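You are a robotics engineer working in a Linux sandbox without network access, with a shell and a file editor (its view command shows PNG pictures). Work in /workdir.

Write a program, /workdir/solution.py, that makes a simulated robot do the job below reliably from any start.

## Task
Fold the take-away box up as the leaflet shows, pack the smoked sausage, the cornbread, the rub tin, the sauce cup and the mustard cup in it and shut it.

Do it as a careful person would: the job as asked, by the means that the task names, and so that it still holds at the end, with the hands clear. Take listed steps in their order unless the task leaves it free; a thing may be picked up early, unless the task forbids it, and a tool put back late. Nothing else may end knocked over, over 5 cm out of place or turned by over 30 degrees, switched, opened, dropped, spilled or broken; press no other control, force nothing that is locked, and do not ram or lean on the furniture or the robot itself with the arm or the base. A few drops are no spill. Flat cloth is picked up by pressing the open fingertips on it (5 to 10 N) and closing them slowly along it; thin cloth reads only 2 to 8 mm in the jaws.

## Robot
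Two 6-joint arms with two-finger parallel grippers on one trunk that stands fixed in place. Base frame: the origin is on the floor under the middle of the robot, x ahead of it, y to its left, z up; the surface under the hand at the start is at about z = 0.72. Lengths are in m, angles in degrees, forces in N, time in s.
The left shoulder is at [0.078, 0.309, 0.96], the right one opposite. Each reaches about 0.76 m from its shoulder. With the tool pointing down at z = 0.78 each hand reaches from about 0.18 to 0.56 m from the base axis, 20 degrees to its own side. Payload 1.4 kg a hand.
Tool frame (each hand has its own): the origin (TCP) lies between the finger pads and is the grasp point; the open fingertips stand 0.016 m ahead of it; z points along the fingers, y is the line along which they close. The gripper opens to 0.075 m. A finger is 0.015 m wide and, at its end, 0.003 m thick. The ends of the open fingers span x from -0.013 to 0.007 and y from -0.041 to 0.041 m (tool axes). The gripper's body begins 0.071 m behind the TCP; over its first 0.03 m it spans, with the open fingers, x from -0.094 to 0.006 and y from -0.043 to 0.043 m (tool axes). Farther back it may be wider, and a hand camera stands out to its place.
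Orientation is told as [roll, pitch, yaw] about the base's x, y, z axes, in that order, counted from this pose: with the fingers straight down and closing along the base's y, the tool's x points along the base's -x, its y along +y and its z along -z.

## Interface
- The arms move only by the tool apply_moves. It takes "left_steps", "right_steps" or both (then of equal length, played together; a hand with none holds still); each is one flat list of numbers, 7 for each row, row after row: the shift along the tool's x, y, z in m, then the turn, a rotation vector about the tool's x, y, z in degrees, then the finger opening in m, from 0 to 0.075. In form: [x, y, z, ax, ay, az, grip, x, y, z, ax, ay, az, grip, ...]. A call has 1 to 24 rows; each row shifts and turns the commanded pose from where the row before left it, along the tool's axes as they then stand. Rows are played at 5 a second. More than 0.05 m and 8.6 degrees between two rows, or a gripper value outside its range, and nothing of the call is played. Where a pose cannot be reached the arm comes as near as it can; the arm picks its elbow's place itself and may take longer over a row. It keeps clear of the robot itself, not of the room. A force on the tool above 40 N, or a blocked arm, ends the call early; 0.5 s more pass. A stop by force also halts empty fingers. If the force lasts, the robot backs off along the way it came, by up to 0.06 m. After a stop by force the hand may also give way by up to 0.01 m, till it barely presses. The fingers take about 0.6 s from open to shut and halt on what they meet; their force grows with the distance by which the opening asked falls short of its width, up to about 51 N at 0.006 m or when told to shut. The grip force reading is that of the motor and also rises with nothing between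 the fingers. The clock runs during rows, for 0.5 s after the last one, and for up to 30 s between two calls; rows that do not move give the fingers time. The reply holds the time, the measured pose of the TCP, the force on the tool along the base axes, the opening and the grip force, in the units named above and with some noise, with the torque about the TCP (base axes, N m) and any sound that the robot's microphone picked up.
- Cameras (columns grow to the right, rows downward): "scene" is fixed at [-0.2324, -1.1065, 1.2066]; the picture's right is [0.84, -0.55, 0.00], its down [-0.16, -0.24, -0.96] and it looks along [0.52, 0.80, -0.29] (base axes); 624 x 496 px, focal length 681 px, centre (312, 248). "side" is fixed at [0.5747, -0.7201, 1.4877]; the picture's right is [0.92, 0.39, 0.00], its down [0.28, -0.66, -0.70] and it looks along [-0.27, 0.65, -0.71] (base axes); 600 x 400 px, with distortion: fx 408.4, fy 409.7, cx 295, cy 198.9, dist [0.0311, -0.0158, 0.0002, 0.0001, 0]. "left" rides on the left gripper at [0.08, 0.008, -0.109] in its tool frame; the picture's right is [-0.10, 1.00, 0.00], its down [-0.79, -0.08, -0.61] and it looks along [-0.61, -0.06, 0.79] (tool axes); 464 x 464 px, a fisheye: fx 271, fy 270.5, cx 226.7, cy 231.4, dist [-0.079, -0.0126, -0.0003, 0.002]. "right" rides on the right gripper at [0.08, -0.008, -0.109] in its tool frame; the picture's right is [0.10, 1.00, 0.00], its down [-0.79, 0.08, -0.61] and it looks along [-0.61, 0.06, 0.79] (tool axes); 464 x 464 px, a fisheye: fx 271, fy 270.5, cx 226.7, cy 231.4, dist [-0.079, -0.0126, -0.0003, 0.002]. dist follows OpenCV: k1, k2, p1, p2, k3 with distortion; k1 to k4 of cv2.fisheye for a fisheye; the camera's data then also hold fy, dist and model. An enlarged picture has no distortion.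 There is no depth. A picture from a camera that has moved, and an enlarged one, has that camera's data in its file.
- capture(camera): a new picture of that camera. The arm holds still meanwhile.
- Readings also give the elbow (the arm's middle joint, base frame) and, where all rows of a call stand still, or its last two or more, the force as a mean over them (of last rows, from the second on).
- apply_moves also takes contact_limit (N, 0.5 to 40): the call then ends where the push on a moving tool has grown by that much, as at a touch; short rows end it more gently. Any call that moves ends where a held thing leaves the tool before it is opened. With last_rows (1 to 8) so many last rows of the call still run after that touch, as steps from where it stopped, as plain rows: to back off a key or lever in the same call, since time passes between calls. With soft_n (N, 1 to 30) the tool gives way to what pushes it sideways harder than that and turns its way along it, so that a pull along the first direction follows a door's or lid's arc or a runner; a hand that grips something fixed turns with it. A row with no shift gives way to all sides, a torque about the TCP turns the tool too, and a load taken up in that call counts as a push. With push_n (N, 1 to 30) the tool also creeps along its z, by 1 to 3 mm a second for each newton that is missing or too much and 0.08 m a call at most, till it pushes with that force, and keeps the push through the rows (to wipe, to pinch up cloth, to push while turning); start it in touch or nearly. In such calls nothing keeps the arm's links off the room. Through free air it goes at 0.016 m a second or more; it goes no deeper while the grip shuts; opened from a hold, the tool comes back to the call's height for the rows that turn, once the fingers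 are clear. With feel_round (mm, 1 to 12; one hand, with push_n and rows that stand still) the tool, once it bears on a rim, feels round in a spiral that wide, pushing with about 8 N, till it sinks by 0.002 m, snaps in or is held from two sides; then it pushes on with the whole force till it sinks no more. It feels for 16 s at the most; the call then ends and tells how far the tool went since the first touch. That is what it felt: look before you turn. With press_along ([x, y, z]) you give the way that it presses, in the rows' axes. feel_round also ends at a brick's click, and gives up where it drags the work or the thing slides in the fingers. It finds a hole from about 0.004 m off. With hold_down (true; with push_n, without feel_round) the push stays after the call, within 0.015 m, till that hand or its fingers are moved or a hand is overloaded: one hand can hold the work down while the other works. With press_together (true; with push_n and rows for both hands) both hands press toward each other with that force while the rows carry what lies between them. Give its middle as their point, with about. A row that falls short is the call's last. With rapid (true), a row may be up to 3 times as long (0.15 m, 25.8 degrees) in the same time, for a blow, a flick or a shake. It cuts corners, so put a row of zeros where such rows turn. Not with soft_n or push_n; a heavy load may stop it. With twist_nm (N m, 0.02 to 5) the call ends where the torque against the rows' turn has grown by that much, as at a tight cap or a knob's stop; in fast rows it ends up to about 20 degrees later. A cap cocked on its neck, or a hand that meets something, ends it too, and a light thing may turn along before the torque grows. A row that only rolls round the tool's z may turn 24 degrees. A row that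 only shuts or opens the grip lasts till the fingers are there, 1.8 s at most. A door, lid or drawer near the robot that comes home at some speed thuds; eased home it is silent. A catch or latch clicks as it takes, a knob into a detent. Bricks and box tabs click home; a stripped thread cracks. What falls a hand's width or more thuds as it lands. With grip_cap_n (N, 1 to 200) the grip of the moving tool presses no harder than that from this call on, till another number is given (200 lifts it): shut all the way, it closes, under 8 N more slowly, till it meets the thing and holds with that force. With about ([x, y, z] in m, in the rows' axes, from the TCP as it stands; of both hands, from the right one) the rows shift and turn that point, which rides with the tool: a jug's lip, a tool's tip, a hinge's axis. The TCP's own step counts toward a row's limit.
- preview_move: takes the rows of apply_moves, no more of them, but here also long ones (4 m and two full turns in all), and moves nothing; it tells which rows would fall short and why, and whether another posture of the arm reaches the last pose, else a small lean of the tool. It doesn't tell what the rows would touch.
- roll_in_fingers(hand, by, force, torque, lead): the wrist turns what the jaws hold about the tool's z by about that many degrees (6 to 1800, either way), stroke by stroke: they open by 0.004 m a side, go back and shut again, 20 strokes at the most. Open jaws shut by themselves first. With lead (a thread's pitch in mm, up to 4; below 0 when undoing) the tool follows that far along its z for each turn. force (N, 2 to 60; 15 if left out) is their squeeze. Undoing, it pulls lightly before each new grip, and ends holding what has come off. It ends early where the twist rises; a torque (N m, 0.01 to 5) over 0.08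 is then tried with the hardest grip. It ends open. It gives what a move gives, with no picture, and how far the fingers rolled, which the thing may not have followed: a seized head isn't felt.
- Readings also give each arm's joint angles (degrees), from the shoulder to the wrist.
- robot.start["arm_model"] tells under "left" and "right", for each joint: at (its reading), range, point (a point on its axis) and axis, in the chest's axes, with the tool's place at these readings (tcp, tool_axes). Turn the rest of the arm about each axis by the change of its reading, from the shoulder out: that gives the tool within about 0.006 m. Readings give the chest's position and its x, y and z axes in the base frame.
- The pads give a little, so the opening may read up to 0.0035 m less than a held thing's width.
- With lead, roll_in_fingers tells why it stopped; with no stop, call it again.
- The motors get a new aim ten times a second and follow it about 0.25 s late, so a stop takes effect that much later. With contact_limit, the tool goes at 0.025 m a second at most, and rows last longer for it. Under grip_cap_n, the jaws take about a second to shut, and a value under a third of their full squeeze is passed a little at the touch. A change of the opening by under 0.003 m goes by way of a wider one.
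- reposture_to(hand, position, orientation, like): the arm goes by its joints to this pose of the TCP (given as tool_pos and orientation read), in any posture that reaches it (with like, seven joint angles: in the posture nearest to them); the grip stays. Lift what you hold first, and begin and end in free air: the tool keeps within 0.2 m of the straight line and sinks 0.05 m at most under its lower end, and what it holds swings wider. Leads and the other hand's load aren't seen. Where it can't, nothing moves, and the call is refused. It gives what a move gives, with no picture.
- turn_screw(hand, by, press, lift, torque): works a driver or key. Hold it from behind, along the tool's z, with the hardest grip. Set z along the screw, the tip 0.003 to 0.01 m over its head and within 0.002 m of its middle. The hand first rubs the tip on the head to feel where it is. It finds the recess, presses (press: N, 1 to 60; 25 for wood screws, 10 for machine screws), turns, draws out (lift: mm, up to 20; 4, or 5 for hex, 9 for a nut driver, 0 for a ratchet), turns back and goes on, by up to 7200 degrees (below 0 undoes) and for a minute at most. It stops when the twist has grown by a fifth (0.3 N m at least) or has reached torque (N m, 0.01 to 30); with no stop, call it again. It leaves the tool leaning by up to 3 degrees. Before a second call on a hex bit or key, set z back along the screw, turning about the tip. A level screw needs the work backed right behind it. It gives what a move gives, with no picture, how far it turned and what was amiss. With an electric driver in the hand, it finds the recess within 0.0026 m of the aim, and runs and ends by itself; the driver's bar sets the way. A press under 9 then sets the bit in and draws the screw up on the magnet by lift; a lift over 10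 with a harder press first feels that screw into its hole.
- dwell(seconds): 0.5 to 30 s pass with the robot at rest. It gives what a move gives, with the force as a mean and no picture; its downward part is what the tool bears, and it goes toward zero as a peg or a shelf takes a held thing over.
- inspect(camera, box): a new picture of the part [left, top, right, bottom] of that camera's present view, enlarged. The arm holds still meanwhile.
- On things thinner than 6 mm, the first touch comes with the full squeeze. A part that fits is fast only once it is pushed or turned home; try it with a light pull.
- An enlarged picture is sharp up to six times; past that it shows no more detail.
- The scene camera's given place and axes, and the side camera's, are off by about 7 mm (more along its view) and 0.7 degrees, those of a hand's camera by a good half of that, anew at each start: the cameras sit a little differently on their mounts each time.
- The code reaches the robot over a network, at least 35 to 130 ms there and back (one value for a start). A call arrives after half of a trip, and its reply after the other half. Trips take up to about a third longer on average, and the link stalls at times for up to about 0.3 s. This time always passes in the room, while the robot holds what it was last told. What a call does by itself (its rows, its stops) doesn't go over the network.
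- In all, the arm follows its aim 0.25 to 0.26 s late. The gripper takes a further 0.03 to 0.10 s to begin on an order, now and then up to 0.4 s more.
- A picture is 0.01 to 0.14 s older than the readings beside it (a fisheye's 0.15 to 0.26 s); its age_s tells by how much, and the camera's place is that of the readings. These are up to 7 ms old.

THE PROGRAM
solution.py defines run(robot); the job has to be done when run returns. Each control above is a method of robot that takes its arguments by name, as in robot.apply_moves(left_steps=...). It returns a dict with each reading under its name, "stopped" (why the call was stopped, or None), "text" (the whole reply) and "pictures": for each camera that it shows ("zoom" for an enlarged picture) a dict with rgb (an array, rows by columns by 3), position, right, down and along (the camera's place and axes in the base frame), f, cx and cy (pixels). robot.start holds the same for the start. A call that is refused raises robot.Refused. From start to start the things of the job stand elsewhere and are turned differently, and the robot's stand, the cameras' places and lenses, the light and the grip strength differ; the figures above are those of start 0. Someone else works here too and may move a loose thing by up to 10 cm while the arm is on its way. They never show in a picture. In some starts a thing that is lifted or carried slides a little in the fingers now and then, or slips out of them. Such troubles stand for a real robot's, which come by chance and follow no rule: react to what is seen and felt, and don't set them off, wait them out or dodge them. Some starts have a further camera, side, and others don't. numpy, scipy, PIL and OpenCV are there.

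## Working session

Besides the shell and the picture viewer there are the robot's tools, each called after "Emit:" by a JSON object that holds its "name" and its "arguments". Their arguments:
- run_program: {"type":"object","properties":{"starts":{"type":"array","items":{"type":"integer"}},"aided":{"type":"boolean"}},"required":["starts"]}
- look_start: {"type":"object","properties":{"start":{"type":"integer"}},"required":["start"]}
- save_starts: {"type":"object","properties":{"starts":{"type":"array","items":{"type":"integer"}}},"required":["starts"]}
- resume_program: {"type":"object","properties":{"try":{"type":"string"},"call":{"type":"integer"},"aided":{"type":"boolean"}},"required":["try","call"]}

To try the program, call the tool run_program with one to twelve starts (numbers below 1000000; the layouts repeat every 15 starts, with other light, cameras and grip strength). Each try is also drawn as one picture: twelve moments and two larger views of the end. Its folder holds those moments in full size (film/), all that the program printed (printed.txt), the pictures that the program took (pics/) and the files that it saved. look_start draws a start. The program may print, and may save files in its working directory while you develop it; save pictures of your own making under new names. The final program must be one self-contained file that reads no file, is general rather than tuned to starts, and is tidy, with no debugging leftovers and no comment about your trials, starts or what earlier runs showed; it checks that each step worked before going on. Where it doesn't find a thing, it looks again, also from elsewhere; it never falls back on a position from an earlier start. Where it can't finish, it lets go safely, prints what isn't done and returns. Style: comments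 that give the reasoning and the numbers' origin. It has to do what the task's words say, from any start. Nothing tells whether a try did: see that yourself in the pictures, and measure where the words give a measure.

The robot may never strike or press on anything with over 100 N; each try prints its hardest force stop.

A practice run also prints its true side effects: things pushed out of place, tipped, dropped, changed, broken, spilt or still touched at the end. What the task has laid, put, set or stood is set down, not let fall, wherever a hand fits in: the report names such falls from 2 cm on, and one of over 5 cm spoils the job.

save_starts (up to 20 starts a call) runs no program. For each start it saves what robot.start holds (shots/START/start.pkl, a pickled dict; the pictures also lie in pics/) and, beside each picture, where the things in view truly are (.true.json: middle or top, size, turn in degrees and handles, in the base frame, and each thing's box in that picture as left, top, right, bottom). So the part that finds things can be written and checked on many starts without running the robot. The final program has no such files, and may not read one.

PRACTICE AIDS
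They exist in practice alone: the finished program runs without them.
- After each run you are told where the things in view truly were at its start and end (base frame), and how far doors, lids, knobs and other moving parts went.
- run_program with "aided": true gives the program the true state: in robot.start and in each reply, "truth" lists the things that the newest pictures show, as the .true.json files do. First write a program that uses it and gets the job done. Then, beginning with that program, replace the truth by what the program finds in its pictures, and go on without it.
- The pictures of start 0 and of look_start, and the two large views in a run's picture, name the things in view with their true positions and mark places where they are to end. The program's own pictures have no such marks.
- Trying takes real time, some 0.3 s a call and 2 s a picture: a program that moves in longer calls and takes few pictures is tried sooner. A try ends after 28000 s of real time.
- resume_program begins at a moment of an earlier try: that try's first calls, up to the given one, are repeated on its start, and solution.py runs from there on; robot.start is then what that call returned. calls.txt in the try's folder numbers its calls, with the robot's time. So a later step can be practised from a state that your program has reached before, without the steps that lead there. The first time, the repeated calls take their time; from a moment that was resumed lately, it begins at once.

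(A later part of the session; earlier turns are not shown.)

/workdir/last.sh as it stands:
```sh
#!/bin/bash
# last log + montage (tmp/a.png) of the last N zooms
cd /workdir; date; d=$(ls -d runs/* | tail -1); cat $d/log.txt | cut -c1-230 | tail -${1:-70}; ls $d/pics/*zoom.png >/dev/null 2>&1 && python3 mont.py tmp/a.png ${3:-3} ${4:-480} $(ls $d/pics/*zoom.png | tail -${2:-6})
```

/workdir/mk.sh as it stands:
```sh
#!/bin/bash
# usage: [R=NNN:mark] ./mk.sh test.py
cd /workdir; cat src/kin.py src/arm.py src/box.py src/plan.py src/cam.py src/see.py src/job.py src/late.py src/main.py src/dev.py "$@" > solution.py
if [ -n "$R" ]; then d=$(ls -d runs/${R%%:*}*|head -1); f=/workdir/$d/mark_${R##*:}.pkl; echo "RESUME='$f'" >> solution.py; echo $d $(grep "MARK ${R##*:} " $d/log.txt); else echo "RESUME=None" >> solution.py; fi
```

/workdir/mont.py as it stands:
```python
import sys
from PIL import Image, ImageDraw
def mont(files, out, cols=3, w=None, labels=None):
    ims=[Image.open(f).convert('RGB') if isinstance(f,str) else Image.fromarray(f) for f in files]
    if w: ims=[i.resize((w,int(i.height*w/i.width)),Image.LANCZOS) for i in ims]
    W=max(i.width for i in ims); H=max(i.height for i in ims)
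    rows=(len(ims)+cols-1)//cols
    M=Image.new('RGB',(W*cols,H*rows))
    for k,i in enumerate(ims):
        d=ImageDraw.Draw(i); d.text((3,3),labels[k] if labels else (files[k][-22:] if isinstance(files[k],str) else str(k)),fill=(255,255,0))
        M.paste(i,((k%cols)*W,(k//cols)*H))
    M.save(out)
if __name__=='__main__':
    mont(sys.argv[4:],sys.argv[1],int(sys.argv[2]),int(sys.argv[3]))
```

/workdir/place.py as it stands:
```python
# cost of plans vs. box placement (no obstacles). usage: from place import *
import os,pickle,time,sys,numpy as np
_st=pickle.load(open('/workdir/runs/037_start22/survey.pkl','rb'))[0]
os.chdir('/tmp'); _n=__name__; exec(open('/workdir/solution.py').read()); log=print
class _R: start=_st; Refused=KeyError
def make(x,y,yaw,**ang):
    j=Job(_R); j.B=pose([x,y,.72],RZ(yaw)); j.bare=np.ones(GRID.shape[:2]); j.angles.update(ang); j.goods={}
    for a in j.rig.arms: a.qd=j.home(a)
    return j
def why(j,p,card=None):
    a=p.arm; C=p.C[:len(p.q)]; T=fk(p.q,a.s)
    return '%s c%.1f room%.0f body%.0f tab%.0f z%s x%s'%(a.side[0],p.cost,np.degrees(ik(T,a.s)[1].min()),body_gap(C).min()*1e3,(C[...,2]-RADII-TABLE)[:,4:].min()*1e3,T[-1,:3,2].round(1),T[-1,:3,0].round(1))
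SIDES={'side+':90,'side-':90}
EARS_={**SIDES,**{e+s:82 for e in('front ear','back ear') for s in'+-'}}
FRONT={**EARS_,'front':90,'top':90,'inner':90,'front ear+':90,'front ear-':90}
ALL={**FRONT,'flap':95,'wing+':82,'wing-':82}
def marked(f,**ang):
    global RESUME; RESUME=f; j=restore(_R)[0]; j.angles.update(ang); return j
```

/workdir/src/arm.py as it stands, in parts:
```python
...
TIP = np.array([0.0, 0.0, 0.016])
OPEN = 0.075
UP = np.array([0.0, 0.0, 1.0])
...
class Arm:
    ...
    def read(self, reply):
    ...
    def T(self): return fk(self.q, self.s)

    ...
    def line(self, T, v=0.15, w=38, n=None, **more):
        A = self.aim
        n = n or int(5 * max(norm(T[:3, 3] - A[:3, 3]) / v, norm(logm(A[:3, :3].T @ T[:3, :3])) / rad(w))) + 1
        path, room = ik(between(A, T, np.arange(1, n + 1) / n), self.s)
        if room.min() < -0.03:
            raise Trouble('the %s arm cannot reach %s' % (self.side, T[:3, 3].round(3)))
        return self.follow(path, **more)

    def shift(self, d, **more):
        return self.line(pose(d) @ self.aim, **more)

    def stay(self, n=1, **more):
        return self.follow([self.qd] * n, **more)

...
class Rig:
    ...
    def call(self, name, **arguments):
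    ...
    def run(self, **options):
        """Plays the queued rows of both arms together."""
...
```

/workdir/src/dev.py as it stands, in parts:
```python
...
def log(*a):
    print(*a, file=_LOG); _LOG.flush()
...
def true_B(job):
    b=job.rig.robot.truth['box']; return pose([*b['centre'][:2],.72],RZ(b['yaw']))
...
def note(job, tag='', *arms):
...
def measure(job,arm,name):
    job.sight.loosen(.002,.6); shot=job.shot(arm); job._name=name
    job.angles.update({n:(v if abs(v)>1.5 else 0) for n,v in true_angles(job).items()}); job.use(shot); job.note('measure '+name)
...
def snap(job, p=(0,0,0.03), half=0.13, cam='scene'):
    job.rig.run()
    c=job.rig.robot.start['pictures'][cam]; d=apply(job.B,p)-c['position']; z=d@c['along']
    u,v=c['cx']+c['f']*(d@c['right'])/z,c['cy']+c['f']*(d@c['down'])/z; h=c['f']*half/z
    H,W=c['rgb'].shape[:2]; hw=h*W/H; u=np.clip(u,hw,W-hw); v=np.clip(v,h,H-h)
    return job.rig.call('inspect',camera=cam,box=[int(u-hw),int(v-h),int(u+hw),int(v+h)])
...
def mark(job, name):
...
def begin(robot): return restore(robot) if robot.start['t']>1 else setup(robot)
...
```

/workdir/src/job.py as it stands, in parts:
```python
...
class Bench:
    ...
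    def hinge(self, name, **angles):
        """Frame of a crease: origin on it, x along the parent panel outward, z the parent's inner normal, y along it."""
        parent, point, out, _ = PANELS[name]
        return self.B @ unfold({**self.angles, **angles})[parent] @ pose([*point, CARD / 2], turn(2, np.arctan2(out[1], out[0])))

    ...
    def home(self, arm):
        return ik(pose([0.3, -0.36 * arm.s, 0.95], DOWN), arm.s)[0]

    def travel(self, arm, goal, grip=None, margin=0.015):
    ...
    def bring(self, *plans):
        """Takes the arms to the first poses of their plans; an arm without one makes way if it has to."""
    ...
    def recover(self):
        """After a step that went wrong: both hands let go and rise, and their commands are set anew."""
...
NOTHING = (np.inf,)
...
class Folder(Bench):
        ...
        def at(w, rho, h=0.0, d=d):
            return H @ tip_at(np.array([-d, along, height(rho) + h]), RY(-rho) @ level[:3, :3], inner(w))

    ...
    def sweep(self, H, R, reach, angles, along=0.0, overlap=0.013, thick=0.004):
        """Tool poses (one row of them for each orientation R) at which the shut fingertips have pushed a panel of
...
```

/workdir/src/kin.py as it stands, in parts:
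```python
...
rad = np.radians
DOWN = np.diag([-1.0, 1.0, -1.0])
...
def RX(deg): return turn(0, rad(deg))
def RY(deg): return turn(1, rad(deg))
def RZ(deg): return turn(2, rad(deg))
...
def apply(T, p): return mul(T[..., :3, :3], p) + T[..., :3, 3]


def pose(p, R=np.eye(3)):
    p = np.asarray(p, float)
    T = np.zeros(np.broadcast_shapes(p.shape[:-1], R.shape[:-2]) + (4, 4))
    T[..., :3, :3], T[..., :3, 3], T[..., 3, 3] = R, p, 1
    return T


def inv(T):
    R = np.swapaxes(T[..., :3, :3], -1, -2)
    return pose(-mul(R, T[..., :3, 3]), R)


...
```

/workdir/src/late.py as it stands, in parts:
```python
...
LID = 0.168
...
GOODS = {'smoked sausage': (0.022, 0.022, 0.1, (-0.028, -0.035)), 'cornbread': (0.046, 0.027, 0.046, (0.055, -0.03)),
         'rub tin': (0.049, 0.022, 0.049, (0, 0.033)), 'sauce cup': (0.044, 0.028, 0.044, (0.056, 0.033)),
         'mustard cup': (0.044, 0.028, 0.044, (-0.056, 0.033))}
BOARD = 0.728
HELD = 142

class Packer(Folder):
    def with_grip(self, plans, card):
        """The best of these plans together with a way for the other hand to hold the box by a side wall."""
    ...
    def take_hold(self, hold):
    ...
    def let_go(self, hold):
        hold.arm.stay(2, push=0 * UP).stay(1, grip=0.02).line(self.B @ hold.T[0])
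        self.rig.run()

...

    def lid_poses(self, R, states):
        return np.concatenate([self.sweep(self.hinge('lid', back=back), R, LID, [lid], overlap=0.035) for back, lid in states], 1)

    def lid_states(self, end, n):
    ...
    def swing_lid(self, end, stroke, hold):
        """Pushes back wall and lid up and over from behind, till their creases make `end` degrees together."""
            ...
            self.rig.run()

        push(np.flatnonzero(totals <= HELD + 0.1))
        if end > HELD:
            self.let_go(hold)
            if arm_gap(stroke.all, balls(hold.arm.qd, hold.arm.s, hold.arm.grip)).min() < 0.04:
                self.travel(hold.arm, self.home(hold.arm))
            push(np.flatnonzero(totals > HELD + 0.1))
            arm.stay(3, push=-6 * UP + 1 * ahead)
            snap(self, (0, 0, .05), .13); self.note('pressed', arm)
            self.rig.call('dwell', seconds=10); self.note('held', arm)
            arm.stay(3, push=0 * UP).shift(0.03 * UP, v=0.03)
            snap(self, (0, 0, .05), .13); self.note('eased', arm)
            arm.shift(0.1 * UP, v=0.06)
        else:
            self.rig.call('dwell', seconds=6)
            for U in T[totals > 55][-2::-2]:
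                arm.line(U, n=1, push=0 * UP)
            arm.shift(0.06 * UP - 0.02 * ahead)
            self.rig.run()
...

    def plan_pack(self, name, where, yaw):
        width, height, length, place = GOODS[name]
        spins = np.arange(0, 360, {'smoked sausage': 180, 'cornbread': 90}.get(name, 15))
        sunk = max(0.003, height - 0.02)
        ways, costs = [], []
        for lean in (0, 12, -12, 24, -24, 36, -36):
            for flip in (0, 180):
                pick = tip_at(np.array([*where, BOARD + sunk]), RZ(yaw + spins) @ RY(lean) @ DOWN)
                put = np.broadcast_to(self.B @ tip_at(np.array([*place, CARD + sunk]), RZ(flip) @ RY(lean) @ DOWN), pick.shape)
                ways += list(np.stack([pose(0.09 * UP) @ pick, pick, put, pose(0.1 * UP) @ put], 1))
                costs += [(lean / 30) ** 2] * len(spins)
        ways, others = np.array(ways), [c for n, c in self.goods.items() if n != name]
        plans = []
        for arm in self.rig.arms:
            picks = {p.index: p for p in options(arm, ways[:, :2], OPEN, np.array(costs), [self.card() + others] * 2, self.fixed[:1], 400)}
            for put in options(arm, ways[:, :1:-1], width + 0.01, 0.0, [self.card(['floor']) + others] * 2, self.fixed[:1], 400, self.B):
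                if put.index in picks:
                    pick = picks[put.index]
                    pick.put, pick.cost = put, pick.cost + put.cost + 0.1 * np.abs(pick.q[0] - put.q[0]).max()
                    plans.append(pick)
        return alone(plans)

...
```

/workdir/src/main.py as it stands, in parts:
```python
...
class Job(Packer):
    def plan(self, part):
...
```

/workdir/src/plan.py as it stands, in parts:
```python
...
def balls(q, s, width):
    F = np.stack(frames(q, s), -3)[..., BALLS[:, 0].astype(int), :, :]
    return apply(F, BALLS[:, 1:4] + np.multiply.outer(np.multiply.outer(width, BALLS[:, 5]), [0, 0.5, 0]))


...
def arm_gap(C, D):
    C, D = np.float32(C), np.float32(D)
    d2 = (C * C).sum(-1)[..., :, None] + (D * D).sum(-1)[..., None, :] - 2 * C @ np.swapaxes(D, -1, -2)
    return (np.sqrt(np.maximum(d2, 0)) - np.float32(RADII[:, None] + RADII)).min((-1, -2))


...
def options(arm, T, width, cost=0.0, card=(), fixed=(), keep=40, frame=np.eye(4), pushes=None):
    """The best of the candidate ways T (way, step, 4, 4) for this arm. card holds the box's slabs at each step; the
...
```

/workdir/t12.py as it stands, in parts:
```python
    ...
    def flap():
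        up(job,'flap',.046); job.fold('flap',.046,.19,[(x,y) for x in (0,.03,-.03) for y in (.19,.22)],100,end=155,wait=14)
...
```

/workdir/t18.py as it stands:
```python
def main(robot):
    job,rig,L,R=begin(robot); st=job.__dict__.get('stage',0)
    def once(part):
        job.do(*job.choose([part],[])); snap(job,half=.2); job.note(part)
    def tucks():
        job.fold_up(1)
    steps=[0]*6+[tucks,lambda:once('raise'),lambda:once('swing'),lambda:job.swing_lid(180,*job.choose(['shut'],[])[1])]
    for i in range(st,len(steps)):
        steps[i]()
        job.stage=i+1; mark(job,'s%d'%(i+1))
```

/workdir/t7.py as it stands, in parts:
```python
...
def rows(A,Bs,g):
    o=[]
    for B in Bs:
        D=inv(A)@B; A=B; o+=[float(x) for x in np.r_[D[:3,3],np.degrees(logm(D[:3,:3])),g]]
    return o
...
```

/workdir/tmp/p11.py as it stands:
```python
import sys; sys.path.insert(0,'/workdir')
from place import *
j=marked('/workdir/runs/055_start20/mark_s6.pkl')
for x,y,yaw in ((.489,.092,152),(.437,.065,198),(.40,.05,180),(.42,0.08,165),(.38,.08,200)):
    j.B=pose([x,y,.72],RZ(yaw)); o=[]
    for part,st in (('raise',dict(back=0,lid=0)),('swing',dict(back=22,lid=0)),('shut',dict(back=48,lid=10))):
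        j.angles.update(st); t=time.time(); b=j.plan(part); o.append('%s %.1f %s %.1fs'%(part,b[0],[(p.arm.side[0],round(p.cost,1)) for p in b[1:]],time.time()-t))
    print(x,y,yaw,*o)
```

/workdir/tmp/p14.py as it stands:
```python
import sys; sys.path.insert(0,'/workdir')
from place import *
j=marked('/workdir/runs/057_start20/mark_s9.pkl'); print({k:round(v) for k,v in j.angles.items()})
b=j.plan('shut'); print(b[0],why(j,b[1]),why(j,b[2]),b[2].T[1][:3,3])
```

```bash
cd /workdir && python3 - <<'E'
s=open('src/late.py').read()
s=s.replace("HELD = 142","HELD = 125")
s=s.replace("""        return np.concatenate([self.sweep(self.hinge('lid', back=back), R, LID, [lid], overlap=0.035) for back, lid in states], 1)
""","""        \"\"\"Once the box is let go the fingertip comes nearly straight down, so that its friction keeps the box from sliding off.\"\"\"
        return np.concatenate([self.sweep(self.hinge('lid', back=back), R, LID, [lid], overlap=np.interp(back + lid, [HELD, 145, 180], [0.03, 0.056, 0.07]))
                               for back, lid in states], 1)
""")
s=s.replace("""            arm.stay(3, push=-6 * UP + 1 * ahead)
            snap(self, (0, 0, .05), .13); self.note('pressed', arm)
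            self.rig.call('dwell', seconds=10); self.note('held', arm)
""","""            arm.stay(3, push=-6 * UP)
            snap(self, (0, 0, .05), .13); self.note('pressed', arm)
            for dy in (0.01, 0.01, 0.01):
                arm.shift(dy * ahead, n=3).stay(2)
                snap(self, (0, 0, .05), .13); self.note('shoved', arm)
            self.rig.call('dwell', seconds=10); self.note('held', arm)
""")
open('src/late.py','w').write(s)
E
sed -i "s/    for i in range(st,len(steps)):/    if st==9: job.angles['back']=55\n    for i in range(st,len(steps)):/" t18.py; R=057_start20:s9 ./mk.sh t18.py; python3 tmp/p14.py
```

```text
runs/057_start20 MARK s9 522
{'front': 90, 'top': 81, 'inner': 98, 'back': 8, 'lid': 8, 'flap': 94, 'side+': 92, 'front ear+': 90, 'back ear+': 98, 'wing+': 92, 'side-': 91, 'front ear-': 90, 'back ear-': 100, 'wing-': 93}
18.768742570664614 r c0.3 room13 body278 tab40 z[ 0.   0.2 -1. ] x[-0.3  0.9  0.2] l c18.3 room39 body328 tab46 z[ 0.1 -0.7 -0.7] x[-0.1  0.7 -0.7] [-0.1009 -0.0563  0.0458]
```

Emit:
{"name": "resume_program", "arguments": {"try": "runs/057_start20", "call": 522, "aided": true}}

```text
start 20: the program ran to its end; ended at 1118 s after 42 calls; force stops 0; side effects: sampler board was pushed out of place; sampler lid is still touched; picture: runs/058_start20/film.png
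truly, at the start (base frame, m): take-away box middle [0.45, -0.016, 0.721], turned -175.0 degrees; smoked sausage middle [0.361, 0.318, 0.739], turned 168.0 degrees; take-away box inside top [0.45, -0.018, 0.723], turned -175.0 degrees; cornbread middle [0.479, 0.293, 0.741], turned 78.0 degrees; rub tin middle [0.501, -0.447, 0.739], turned -97.0 degrees; sauce cup middle [0.332, -0.426, 0.742], turned -97.0 degrees; mustard cup middle [0.416, -0.437, 0.742], turned -97.0 degrees; take-away box right lid wing middle [0.352, -0.255, 0.721], turned to 0.0 degrees (shut 90.0, open 0.0); take-away box right back ear middle [0.332, -0.142, 0.721], turned to 0.0 degrees (shut 90.0, open 0.0); take-away box right front ear middle [0.313, 0.087, 0.721], turned to -0.0 degrees (shut 90.0, open 0.0); take-away box lid middle [0.469, -0.242, 0.721], turned to 0.0 degrees (shut 90.0, open 0.0); take-away box back wall middle [0.46, -0.132, 0.721], turned to -0.0 degrees (shut 90.0, open 0.0); take-away box right side middle [0.322, -0.027, 0.721], turned to 0.0 degrees (shut 90.0, open 0.0); take-away box lid flap middle [0.478, -0.347, 0.721], turned to 0.0 degrees (shut 90.0, open 0.0); take-away box front wall middle [0.44, 0.099, 0.721], turned to -0.0 degrees (shut 90.0, open 0.0); take-away box wall top middle [0.438, 0.129, 0.721], turned to -0.0 degrees (shut 90.0, open 0.0)
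truly, at the end (base frame, m): take-away box middle [0.465, 0.227, 0.721], turned -175.0 degrees; smoked sausage middle [0.355, 0.371, 0.739], turned -179.0 degrees; take-away box inside top [0.465, 0.226, 0.723], turned -175.0 degrees; cornbread middle [0.474, 0.371, 0.741], turned 90.0 degrees; rub tin middle [0.501, -0.447, 0.739], turned -97.0 degrees; sauce cup middle [0.332, -0.426, 0.742], turned -97.0 degrees; mustard cup middle [0.416, -0.437, 0.742], turned -97.0 degrees; take-away box lid flap middle [0.481, 0.06, 0.924], turned to 95.0 degrees (shut 90.0, open 0.0); take-away box left lid wing middle [0.573, 0.099, 0.852], turned to 93.2 degrees (shut 90.0, open 0.0); take-away box left back ear middle [0.544, 0.154, 0.747], turned to 99.5 degrees (shut 90.0, open 0.0); take-away box lid middle [0.48, 0.072, 0.84], turned to 14.6 degrees (shut 90.0, open 0.0); take-away box back wall middle [0.475, 0.122, 0.742], turned to 51.8 degrees (shut 90.0, open 0.0); take-away box right lid wing middle [0.382, 0.081, 0.852], turned to 91.6 degrees (shut 90.0, open 0.0); take-away box left side middle [0.565, 0.237, 0.748], turned to 91.1 degrees (shut 90.0, open 0.0); take-away box right back ear middle [0.401, 0.139, 0.747], turned to 98.0 degrees (shut 90.0, open 0.0); take-away box wall top middle [0.457, 0.313, 0.775], turned to 80.9 degrees (shut 90.0, open 0.0)
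truly, parts that move: take-away box right lid wing turns from 90 (shut) to 0 (open) degrees: 0 at the start, 0 to 91.9 on the way, 91.6 at the end; take-away box right back ear turns from 90 (shut) to 0 (open) degrees: 0 at the start, 0 to 168.7 on the way, 98 at the end; take-away box right front ear turns from 90 (shut) to 0 (open) degrees: -0 at the start, -0 to 89.6 on the way, 89.6 at the end; take-away box lid turns from 90 (shut) to 0 (open) degrees: 0 at the start, -2.3 to 30.2 on the way, 14.6 at the end; take-away box back wall turns from 90 (shut) to 0 (open) degrees: -0 at the start, -0.2 to 62.1 on the way, 51.8 at the end; take-away box right side turns from 90 (shut) to 0 (open) degrees: 0 at the start, 0 to 91.5 on the way, 91.5 at the end; take-away box lid flap turns from 90 (shut) to 0 (open) degrees: 0 at the start, 0 to 126.9 on the way, 95 at the end; take-away box front wall turns from 90 (shut) to 0 (open) degrees: -0 at the start, -0 to 89.5 on the way, 89.5 at the end
```

```bash
cd /workdir && ./last.sh 70 12 4 400
```

```text
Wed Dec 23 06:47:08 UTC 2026
PLAN shut 18.8 ['r', 'l']
PLACE 18.9 [ 0.454 -0.026] -173.0
  look l 0 0.00 [0. 0. 0.] [0. 0. 0.]
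530 t1074 hold l -100,-46,32 e 1,-1,-3 F -2,1,13 w2 g51 |  
  look r 0 0.00 [0. 0. 0.] [0. 0. 0.]
532 t1076 measure lid |  
538 t1088 [88. 34.] r 3,21,175 e 3,-0,1 F 3,2,0 w0 g38 | lid=30 
541 t1092 [90. 61.] r 5,-5,107 e 5,0,-3 F 0,1,-0 w0 g38 | lid=14 back=62 | dB -4,-141 -4
543 t1092 [90. 69.] r 5,-9,93 e 5,0,-1 F -0,1,2 w0 g37 | flap=99 
545 t1094 [90. 78.] r 3,-11,86 e 3,-0,6 F 2,1,4 w0 g37 | lid=16 flap=109 
547 t1095 [90. 86.] r 2,-14,83 e 2,-4,18 F 2,2,7 w0 g37 | lid=19 back=58 
549 t1096 [90. 90.] r -2,-13,79 e -2,-4,20 F 2,3,8 w0 g38 | lid=25 back=51 | dB -3,-6 1
551 t1097 pressed r 10,1,47 e 10,10,-12 F -1,1,2 w0 g37 | lid=20 back=36 flap=127 | dB -7,-51 -4
553 t1098 shoved r 19,-3,34 e 19,16,-25 F 3,2,3 w0 g38 | lid=12 flap=119 | dB 2,-8 0
555 t1100 shoved r 21,-13,33 e 21,16,-26 F 3,2,3 w0 g37 | back=35 | dB 1,-11 -1
557 t1102 shoved r 22,-23,32 e 22,16,-27 F 3,3,2 w0 g38 | lid=13 | dB 2,-10 0
558 t1112 held r 22,-24,32 e 22,15,-27 F 3,3,3 w0 g37 |  
560 t1114 eased r -2,-34,81 e -2,5,-8 F -0,0,-1 w0 g38 | flap=95 back=47 | dB 1,3 6
  look r 0 0.00 [0. 0. 0.] [0. 0. 0.]
  cheat [-16. 223.]
564 t1118 measure lid | lid=15 back=52 
MARK s10 564
```

```bash
cd /workdir && cat > t19.py <<'E'
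def main(robot):
    job,rig,L,R=begin(robot); st=job.__dict__.get('stage',0)
    def pack(n):
        rig.run(); snap(job,(0,0,0),.3); T=rig.robot.truth
        job.__dict__.setdefault('goods',{}); D=job.B@inv(true_B(job)); at=lambda n:apply(D,T[n]['centre'])
        for k,g in GOODS.items():
            if k not in job.goods: job.goods[k]=(pose(at(k),RZ(T[k]['yaw'])),np.array([g[2],g[0],g[1]])/2)
        best=job.plan_pack(n,at(n)[:2],T[n]['yaw']); log('PLAN',n,best[0])
        try:
            if best[0]<30: job.pack(n,best[1])
        except Trouble as e: log('TROUBLE',e); job.recover()
    steps=[0]*9+[lambda n=n:pack(n) for n in GOODS]+[lambda:job.swing_lid(180,*job.plan('shut')[1:])]
    if st==9: job.angles['back']=55
    for i in range(st,len(steps)):
        steps[i]()
        job.stage=i+1; mark(job,'s%d'%(i+1))
E
R=057_start20:s9 ./mk.sh t19.py
```

```text
runs/057_start20 MARK s9 522
```

Emit:
{"name": "resume_program", "arguments": {"try": "runs/057_start20", "call": 522, "aided": true}}

```text
start 20: the program ran to its end; ended at 1231 s after 117 calls; force stops 0; side effects: none; picture: runs/059_start20/film.png
truly, at the start (base frame, m): take-away box middle [0.45, -0.016, 0.721], turned -175.0 degrees; smoked sausage middle [0.361, 0.318, 0.739], turned 168.0 degrees; take-away box inside top [0.45, -0.018, 0.723], turned -175.0 degrees; cornbread middle [0.479, 0.293, 0.741], turned 78.0 degrees; rub tin middle [0.501, -0.447, 0.739], turned -97.0 degrees; sauce cup middle [0.332, -0.426, 0.742], turned -97.0 degrees; mustard cup middle [0.416, -0.437, 0.742], turned -97.0 degrees; take-away box right lid wing middle [0.352, -0.255, 0.721], turned to 0.0 degrees (shut 90.0, open 0.0); take-away box right back ear middle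 [0.332, -0.142, 0.721], turned to 0.0 degrees (shut 90.0, open 0.0); take-away box right front ear middle [0.313, 0.087, 0.721], turned to -0.0 degrees (shut 90.0, open 0.0); take-away box lid middle [0.469, -0.242, 0.721], turned to 0.0 degrees (shut 90.0, open 0.0); take-away box back wall middle [0.46, -0.132, 0.721], turned to -0.0 degrees (shut 90.0, open 0.0); take-away box right side middle [0.322, -0.027, 0.721], turned to 0.0 degrees (shut 90.0, open 0.0); take-away box lid flap middle [0.478, -0.347, 0.721], turned to 0.0 degrees (shut 90.0, open 0.0); take-away box front wall middle [0.44, 0.099, 0.721], turned to -0.0 degrees (shut 90.0, open 0.0); take-away box wall top middle [0.438, 0.129, 0.721], turned to -0.0 degrees (shut 90.0, open 0.0)
truly, at the end (base frame, m): take-away box middle [0.488, 0.02, 0.721], turned -173.0 degrees; smoked sausage middle [0.511, 0.056, 0.734], turned -173.0 degrees; cornbread middle [0.432, 0.042, 0.736], turned 7.0 degrees; rub tin middle [0.489, -0.019, 0.734], turned -82.0 degrees; sauce cup middle [0.44, -0.024, 0.737], turned -68.0 degrees; mustard cup middle [0.551, -0.01, 0.737], turned -8.0 degrees; take-away box lid flap middle [0.485, 0.045, 0.882], turned to 94.6 degrees (shut 90.0, open 0.0); take-away box wall top middle [0.477, 0.106, 0.775], turned to 81.0 degrees (shut 90.0, open 0.0); take-away box lid middle [0.493, -0.025, 0.836], turned to 55.9 degrees (shut 90.0, open 0.0); take-away box inner wall middle [0.478, 0.102, 0.749], turned to 98.1 degrees (shut 90.0, open 0.0); take-away box front wall middle [0.477, 0.109, 0.748], turned to 89.5 degrees (shut 90.0, open 0.0); take-away box left side middle [0.588, 0.032, 0.748], turned to 91.1 degrees (shut 90.0, open 0.0); take-away box left lid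 wing middle [0.586, 0.004, 0.825], turned to 93.2 degrees (shut 90.0, open 0.0); take-away box right lid wing middle [0.395, -0.019, 0.825], turned to 91.6 degrees (shut 90.0, open 0.0); take-away box left back ear middle [0.569, -0.052, 0.747], turned to 98.6 degrees (shut 90.0, open 0.0); take-away box right side middle [0.387, 0.009, 0.748], turned to 91.4 degrees (shut 90.0, open 0.0)
truly, parts that move: take-away box right lid wing turns from 90 (shut) to 0 (open) degrees: 0 at the start, 0 to 91.7 on the way, 91.6 at the end; take-away box right back ear turns from 90 (shut) to 0 (open) degrees: 0 at the start, 0 to 98.4 on the way, 98 at the end; take-away box right front ear turns from 90 (shut) to 0 (open) degrees: -0 at the start, -0 to 89.6 on the way, 89.6 at the end; take-away box lid turns from 90 (shut) to 0 (open) degrees: 0 at the start, 0 to 73.3 on the way, 55.9 at the end; take-away box back wall turns from 90 (shut) to 0 (open) degrees: -0 at the start, -0 to 90.8 on the way, 90.8 at the end; take-away box right side turns from 90 (shut) to 0 (open) degrees: 0 at the start, 0 to 91.4 on the way, 91.4 at the end; take-away box lid flap turns from 90 (shut) to 0 (open) degrees: 0 at the start, 0 to 94.6 on the way, 94.6 at the end; take-away box front wall turns from 90 (shut) to 0 (open) degrees: -0 at the start, -0 to 89.5 on the way, 89.5 at the end
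```

```bash
cd /workdir && ./last.sh 70 12 4 400
```

```text
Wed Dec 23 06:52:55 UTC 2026
PLAN smoked sausage 0.9433017585208989
529 t1066 picked smoked sausage l 74,-318,103/66,-338,103 e -5,-0,2 F 0,0,-2 w22 g13 | back=39 
  look l 0 0.00 [0. 0. 0.] [0. 0. 0.]
536 t1074 down l -29,-23,12/-29,-44,12 e -1,2,6 F -0,-0,1 w22 g13 |  
MARK s10 537
PLAN cornbread 1.0815640910653475
544 t1087 picked cornbread l -61,-278,104/-18,-294,104 e -2,-2,-1 F 0,1,-1 w46 g15 |  
  look l 0 0.00 [0. 0. 0.] [0. 0. 0.]
551 t1096 down l 57,-6,12/58,-52,11 e 3,1,2 F 1,-1,2 w46 g15 |  
MARK s11 552
PLAN rub tin 0.5142895301549927
558 t1108 picked rub tin r 49,471,98/36,425,98 e -0,-2,-3 F -1,1,-1 w48 g12 |  
  look r 0 0.00 [0. 0. 0.] [0. 0. 0.]
567 t1122 down r 2,57,9/3,8,9 e 3,-0,3 F 2,1,4 w48 g12 |  
MARK s12 568
PLAN sauce cup 1.2097183747646674
575 t1137 picked sauce cup r 215,424,106/193,388,105 e -3,1,-1 F 0,0,-2 w42 g12 |  
  look r 0 0.00 [0. 0. 0.] [0. 0. 0.]
582 t1149 down r 56,53,14/57,11,15 e 0,-1,3 F 1,0,0 w42 g12 |  
MARK s13 583
PLAN mustard cup 6.40565695867349
590 t1163 picked mustard cup r 141,426,105/99,426,106 e -6,-2,-0 F -0,0,-2 w43 g13 |  
  look r 0 0.00 [0. 0. 0.] [0. 0. 0.]
597 t1175 down r -57,53,17/-57,11,17 e -1,-1,6 F -1,-1,1 w43 g13 |  
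MARK s14 598
  look l 0 0.00 [0. 0. 0.] [0. 0. 0.]
606 t1190 hold l -103,-45,35 e -2,-0,0 F -2,2,8 w2 g51 | backE-=99 | dB -2,-1 -1
  look r 0 0.00 [0. 0. 0.] [0. 0. 0.]
608 t1192 measure lid |  
613 t1200 [90. 32.] r 4,21,178 e 4,-1,3 F 4,3,0 w0 g38 | lid=30 
616 t1204 [90. 61.] r 2,-10,116 e 2,-5,5 F 0,-1,2 w0 g38 | lid=58 back=91 | dB -0,-3 1
618 t1205 [90. 69.] r 2,-16,101 e 2,-7,6 F 0,0,2 w0 g38 | lid=67 
620 t1206 [90. 77.] r 2,-18,88 e 2,-7,8 F 1,1,5 w0 g39 | lid=73 
622 t1207 [90. 86.] r 3,-19,86 e 3,-9,21 F 3,2,10 w0 g38 |  
624 t1208 [90. 90.] r 2,-17,86 e 2,-8,27 F 3,3,11 w0 g38 |  
626 t1210 pressed r 3,-18,85 e 3,-9,26 F 4,3,17 w0 g38 |  
628 t1211 shoved r -0,-20,86 e -0,-1,27 F 4,7,15 w0 g38 |  | dB -2,-2 0
630 t1213 shoved r 0,-21,85 e 0,8,26 F 7,8,17 w0 g38 |  
632 t1214 shoved r -3,-30,85 e -3,9,26 F 6,9,16 w0 g38 |  | dB -3,-9 -1
633 t1225 held r -4,-31,86 e -4,8,27 F 5,9,16 w0 g38 |  
635 t1227 eased r -6,-31,90 e -6,8,1 F -1,2,1 w0 g38 |  
  look r 0 0.00 [0. 0. 0.] [0. 0. 0.]
  cheat [ 7. 16.]
639 t1231 measure lid | lid=56 
MARK s15 639
```

View /workdir/tmp/a.png

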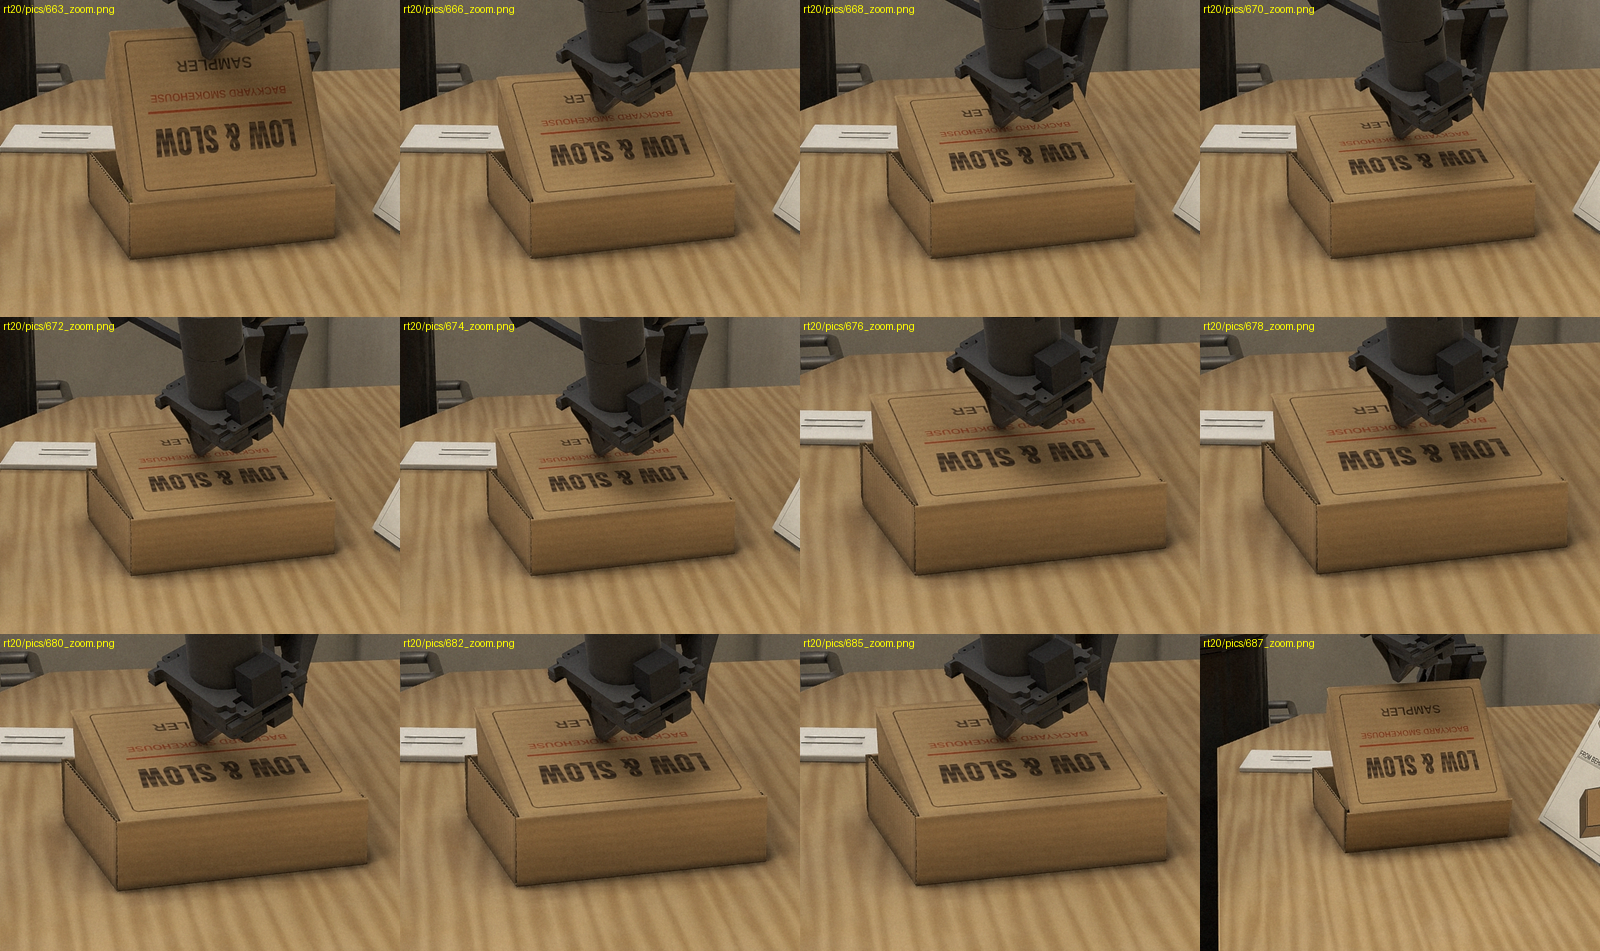

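```bash
cd /workdir && python3 - <<'E'
s=open('src/late.py').read()
s=s.replace("HELD = 125","HELD = 115")
a=s.index("    def lid_poses(self"); b=s.index("    def plan_pack(self")
s=s[:a]+'''    def lid_stroke(self, R, totals):
        """The open jaws straddle the lid's edge and its flap. The rear finger pushes back wall and lid up and over, the back
        wall first; the front finger squeezes the flap in past the front wall. For the angles that the two creases make
        together: the tool's poses for each orientation R (box frame), the openings, and the creases' angles."""
        back, lid = self.angles['back'], self.angles['lid']
        backs = np.minimum(back + 0.75 * (totals - back - lid), 90)
        widths = np.interp(totals, [153, 158, 170, 175], [OPEN, 0.051, 0.051, OPEN])
        T = []
        for total, back, width in zip(totals, backs, widths):
            tilt = self.B[:3, :3] @ RX(np.interp(total, [HELD, 150, 169, 175], [0, 15, 15, 0]))
            # Once the box is let go the fingertip comes nearly straight down, so that it doesn't shove the box off.
            overlap = np.interp(total, [30, 60, HELD, 145], [0.02, 0.03, 0.03, 0.053])
            rear = self.sweep(self.hinge('lid', back=back), tilt @ R, LID, [total - back], overlap=overlap, thick=0.0015)[:, 0]
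            T.append(pose(-tilt[:, 1] * (width / 2 + 0.0015)) @ rear)
        return np.stack(T, 1), widths, [dict(back=back, lid=total - back) for total, back in zip(totals, backs)]

    def plan_swing(self, end):
        leans, spins = np.array([(lean, spin) for lean in (0, 12, -12, 24, -24, 36, -36) for spin in (0, 180, 12, 192, -12, 168)]).T
        R, first = RY(leans) @ RZ(spins) @ DOWN, self.angles['back'] + self.angles['lid']
        totals = np.r_[np.linspace(first, max(first, HELD), 4), [140, 158, 169, 180][:4 * (end > HELD)]]
        T, widths, states = self.lid_stroke(R, totals)
        ready = pose(0.014 * self.B[:3, 1]) @ T[:, :1]
        T = np.concatenate([pose(0.07 * UP) @ ready, ready, T], 1)
        card, best = [self.card(['lid', 'flap', 'top', 'front', 'inner'], **state) for state in states[:1] * 2 + states], NOTHING
        for arm in self.rig.arms:
            strokes = options(arm, T, np.r_[OPEN, OPEN, widths], (leans / 40) ** 2 + 0.7 * (spins % 180 > 0), card, self.fixed, frame=self.B)
            for stroke in strokes:
                stroke.choice, stroke.later, stroke.C = R[stroke.index], stroke.C[5:], stroke.C[:6]
            best = min(best, self.with_grip(strokes, lambda name: self.card([name], **states[3])), key=lambda b: b[0])
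        return best

    def swing_lid(self, end, stroke, hold):
        """Pushes back wall and lid up and over, till their creases make `end` degrees together."""
        arm, ahead = stroke.arm, -self.B[:3, 1]
        self.bring(hold, stroke)
        self.take_hold(hold)
        self.measure(arm, 'lid')
        first = self.angles['back'] + self.angles['lid']
        totals = np.r_[np.arange(first, 150, 5), np.arange(150, 181, 2)]
        totals = np.r_[totals[totals < end], end]
        (T,), widths, states = self.lid_stroke(stroke.choice[None], totals)
        arm.line(pose(-0.014 * ahead + 0.06 * UP) @ T[0]).line(pose(-0.014 * ahead) @ T[0], v=0.1).line(T[0], v=0.05)

        def push(rows):
            for i in rows:
                a = rad(totals[i])
                arm.line(T[i], n=1, grip=widths[i], push=1.2 * (ahead * np.sin(a) + UP * np.cos(a)), at=TIP)
                if i == rows[-1] or totals[i] in (152, 160, 166, 170, 176):
                    snap(self, (0, 0, .07), .16); self.note('%s' % totals[i].round(), arm)
            self.rig.run()

        push(np.flatnonzero(totals <= HELD))
        if end > HELD:
            self.let_go(hold)
            if arm_gap(stroke.later, balls(hold.arm.qd, hold.arm.s, hold.arm.grip)).min() < 0.04:
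                self.travel(hold.arm, self.home(hold.arm))
            push(np.flatnonzero(totals > HELD))
            for force in (5, 10, 16):
                arm.stay(3, push=-force * UP).stay(2)
                snap(self, (0, 0, .05), .13); self.note('pressed', arm)
            self.rig.call('dwell', seconds=3); self.note('held', arm)
            arm.stay(3, push=0 * UP).shift(0.03 * UP, v=0.03)
            snap(self, (0, 0, .05), .13); self.note('eased', arm)
            arm.shift(0.1 * UP, v=0.06)
            self.rig.run(); self.rig.call('dwell', seconds=20)
        else:
            self.rig.call('dwell', seconds=6)
            for U in T[totals > 62][-2::-2]:
                arm.line(U, n=1, push=0 * UP)
            arm.shift(-0.012 * ahead).shift(0.07 * UP)
            self.rig.run()
            self.let_go(hold)
        snap(self, (0, 0, .05), .2)
        self.measure(arm, 'lid')

'''+s[b:]
open('src/late.py','w').write(s)
E
R=059_start20:s14 ./mk.sh t19.py; cat > tmp/p14.py <<'E'
import sys; sys.path.insert(0,'/workdir')
from place import *
j=marked('/workdir/runs/059_start20/mark_s14.pkl'); print({k:round(v) for k,v in j.angles.items()})
b=j.plan('shut'); print(b[0],why(j,b[1]),why(j,b[2]),b[2].T[1][:3,3])
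E
python3 tmp/p14.py; python3 tmp/p11.py
```

```text
runs/059_start20 MARK s14 598
{'front': 90, 'top': 81, 'inner': 98, 'back': 55, 'lid': 8, 'flap': 94, 'side+': 92, 'front ear+': 90, 'back ear+': 98, 'wing+': 92, 'side-': 91, 'front ear-': 90, 'back ear-': 100, 'wing-': 93}
2.5744877645173534 r c0.8 room36 body168 tab178 z[ 0.6  0.1 -0.8] x[-0.8 -0.1 -0.6] l c1.6 room39 body328 tab46 z[ 0.1 -0.7 -0.7] x[-0.1  0.7 -0.7] [-0.1009 -0.0563  0.0458]
0.489 0.092 152 raise 43.1 [('l', np.float64(2.5)), ('r', np.float64(18.1))] 0.0s swing 92.3 [('l', np.float64(1.1)), ('r', np.float64(51.7))] 0.0s shut 80.5 [('l', np.float64(0.4)), ('r', np.float64(50.0))] 0.0s
0.437 0.065 198 raise 0.4 [('r', np.float64(0.1)), ('l', np.float64(0.1))] 0.0s swing 2.2 [('r', np.float64(0.4)), ('l', np.float64(1.5))] 0.0s shut 2.9 [('r', np.float64(0.8)), ('l', np.float64(1.5))] 0.0s
0.4 0.05 180 raise 0.6 [('r', np.float64(0.2)), ('l', np.float64(0.1))] 0.0s swing 2.1 [('r', np.float64(0.4)), ('l', np.float64(1.6))] 0.0s shut 2.9 [('r', np.float64(0.8)), ('l', np.float64(1.6))] 0.0s
0.42 0.08 165 raise 54.3 [('r', np.float64(53.9)), ('l', np.float64(0.1))] 0.0s swing 4.0 [('r', np.float64(1.5)), ('l', np.float64(1.9))] 0.0s shut 59.5 [('l', np.float64(0.4)), ('r', np.float64(32.5))] 0.0s
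0.38 0.08 200 raise 0.4 [('r', np.float64(0.1)), ('l', np.float64(0.1))] 0.0s swing 2.8 [('r', np.float64(0.4)), ('l', np.float64(2.2))] 0.0s shut 2.8 [('r', np.float64(0.4)), ('l', np.float64(2.2))] 0.0s
```

Emit:
{"name": "resume_program", "arguments": {"try": "runs/059_start20", "call": 598, "aided": true}}

```text
start 20: the program ran to its end; ended at 1243 s after 39 calls; force stops 0; side effects: none; picture: runs/060_start20/film.png
truly, at the start (base frame, m): take-away box middle [0.45, -0.016, 0.721], turned -175.0 degrees; smoked sausage middle [0.361, 0.318, 0.739], turned 168.0 degrees; take-away box inside top [0.45, -0.018, 0.723], turned -175.0 degrees; cornbread middle [0.479, 0.293, 0.741], turned 78.0 degrees; rub tin middle [0.501, -0.447, 0.739], turned -97.0 degrees; sauce cup middle [0.332, -0.426, 0.742], turned -97.0 degrees; mustard cup middle [0.416, -0.437, 0.742], turned -97.0 degrees; take-away box right lid wing middle [0.352, -0.255, 0.721], turned to 0.0 degrees (shut 90.0, open 0.0); take-away box right back ear middle [0.332, -0.142, 0.721], turned to 0.0 degrees (shut 90.0, open 0.0); take-away box right front ear middle [0.313, 0.087, 0.721], turned to -0.0 degrees (shut 90.0, open 0.0); take-away box lid middle [0.469, -0.242, 0.721], turned to 0.0 degrees (shut 90.0, open 0.0); take-away box back wall middle [0.46, -0.132, 0.721], turned to -0.0 degrees (shut 90.0, open 0.0); take-away box right side middle [0.322, -0.027, 0.721], turned to 0.0 degrees (shut 90.0, open 0.0); take-away box lid flap middle [0.478, -0.347, 0.721], turned to 0.0 degrees (shut 90.0, open 0.0); take-away box front wall middle [0.44, 0.099, 0.721], turned to -0.0 degrees (shut 90.0, open 0.0); take-away box wall top middle [0.438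, 0.129, 0.721], turned to -0.0 degrees (shut 90.0, open 0.0)
truly, at the end (base frame, m): take-away box middle [0.481, 0.007, 0.721], turned -172.0 degrees; smoked sausage middle [0.505, 0.042, 0.734], turned -172.0 degrees; take-away box inside top [0.482, 0.006, 0.723], turned -172.0 degrees; cornbread middle [0.426, 0.027, 0.736], turned 8.0 degrees; rub tin middle [0.483, -0.033, 0.734], turned -81.0 degrees; sauce cup middle [0.435, -0.039, 0.737], turned -67.0 degrees; mustard cup middle [0.546, -0.022, 0.737], turned -7.0 degrees; take-away box lid flap middle [0.49, -0.055, 0.919], turned to 94.3 degrees (shut 90.0, open 0.0); take-away box wall top middle [0.47, 0.093, 0.775], turned to 81.3 degrees (shut 90.0, open 0.0); take-away box inner wall middle [0.47, 0.089, 0.749], turned to 97.9 degrees (shut 90.0, open 0.0); take-away box front wall middle [0.469, 0.096, 0.748], turned to 89.5 degrees (shut 90.0, open 0.0); take-away box lid middle [0.495, -0.095, 0.844], turned to 53.0 degrees (shut 90.0, open 0.0); take-away box right lid wing middle [0.397, -0.088, 0.843], turned to 91.6 degrees (shut 90.0, open 0.0); take-away box left lid wing middle [0.587, -0.062, 0.843], turned to 93.2 degrees (shut 90.0, open 0.0); take-away box right side middle [0.381, -0.006, 0.748], turned to 91.4 degrees (shut 90.0, open 0.0); take-away box left side middle [0.581, 0.021, 0.748], turned to 91.0 degrees (shut 90.0, open 0.0)
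truly, parts that move: take-away box right lid wing turns from 90 (shut) to 0 (open) degrees: 0 at the start, 0 to 91.7 on the way, 91.6 at the end; take-away box right back ear turns from 90 (shut) to 0 (open) degrees: 0 at the start, 0 to 98.4 on the way, 98 at the end; take-away box right front ear turns from 90 (shut) to 0 (open) degrees: -0 at the start, -0 to -0 on the way, -0 at the end; take-away box lid turns from 90 (shut) to 0 (open) degrees: 0 at the start, 0 to 88.5 on the way, 53 at the end; take-away box back wall turns from 90 (shut) to 0 (open) degrees: -0 at the start, -0 to 90.7 on the way, 90.7 at the end; take-away box right side turns from 90 (shut) to 0 (open) degrees: 0 at the start, 0 to 91.4 on the way, 91.4 at the end; take-away box lid flap turns from 90 (shut) to 0 (open) degrees: 0 at the start, 0 to 120.3 on the way, 94.3 at the end; take-away box front wall turns from 90 (shut) to 0 (open) degrees: -0 at the start, -0 to 89.5 on the way, 89.5 at the end
```

```bash
cd /workdir && ./last.sh 70 12 4 400
```

```text
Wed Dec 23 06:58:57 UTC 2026
  look l 0 0.00 [0. 0. 0.] [0. 0. 0.]
606 t1189 hold l -100,-45,32 e 1,-0,-2 F -3,2,5 w2 g51 | backE-=99 
  look r 0 0.00 [0. 0. 0.] [0. 0. 0.]
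608 t1190 measure lid |  
610 t1195 112.0 r -1,38,188/-1,-37,189 e -1,-5,4 F 2,4,-1 w75 g0 | lid=20 
614 t1203 152.0 r -1,-16,118/-1,-88,99 e -1,-5,5 F 2,4,1 w75 g0 | lid=60 | dB 1,-2 0
616 t1204 160.0 r -1,-25,104/-1,-74,91 e -1,-7,6 F 1,1,1 w51 g1 | flap=120 lid=69 
618 t1206 166.0 r -1,-28,97/-1,-78,84 e -1,-6,10 F 3,2,2 w51 g2 | lid=73 
620 t1207 170.0 r -1,-28,87/-1,-78,75 e -1,-3,7 F -3,-3,2 w52 g7 | flap=117 lid=80 
622 t1208 176.0 r 2,-20,69/1,-95,66 e 2,7,-0 F -2,-1,2 w75 g0 | flap=94 lid=87 
624 t1209 180.0 r 1,-22,68/-0,-96,66 e 0,6,7 F 2,1,7 w74 g0 |  
626 t1210 pressed r 1,-23,66/-0,-97,65 e 0,5,6 F 4,4,14 w74 g0 | lid=88 
628 t1212 pressed r 2,-23,64/1,-97,63 e 1,5,4 F 3,3,19 w74 g0 |  
630 t1214 pressed r 5,-24,61/4,-98,60 e 4,4,1 F 4,5,24 w74 g0 |  
631 t1217 held r 5,-24,61/4,-98,60 e 5,4,1 F 6,4,25 w74 g0 |  
633 t1220 eased r -1,-24,86/-3,-98,85 e -2,4,-4 F -0,-0,-1 w75 g0 | lid=81 
  look r 0 0.00 [0. 0. 0.] [0. 0. 0.]
637 t1242 measure lid | lid=53 
MARK s15 637
```

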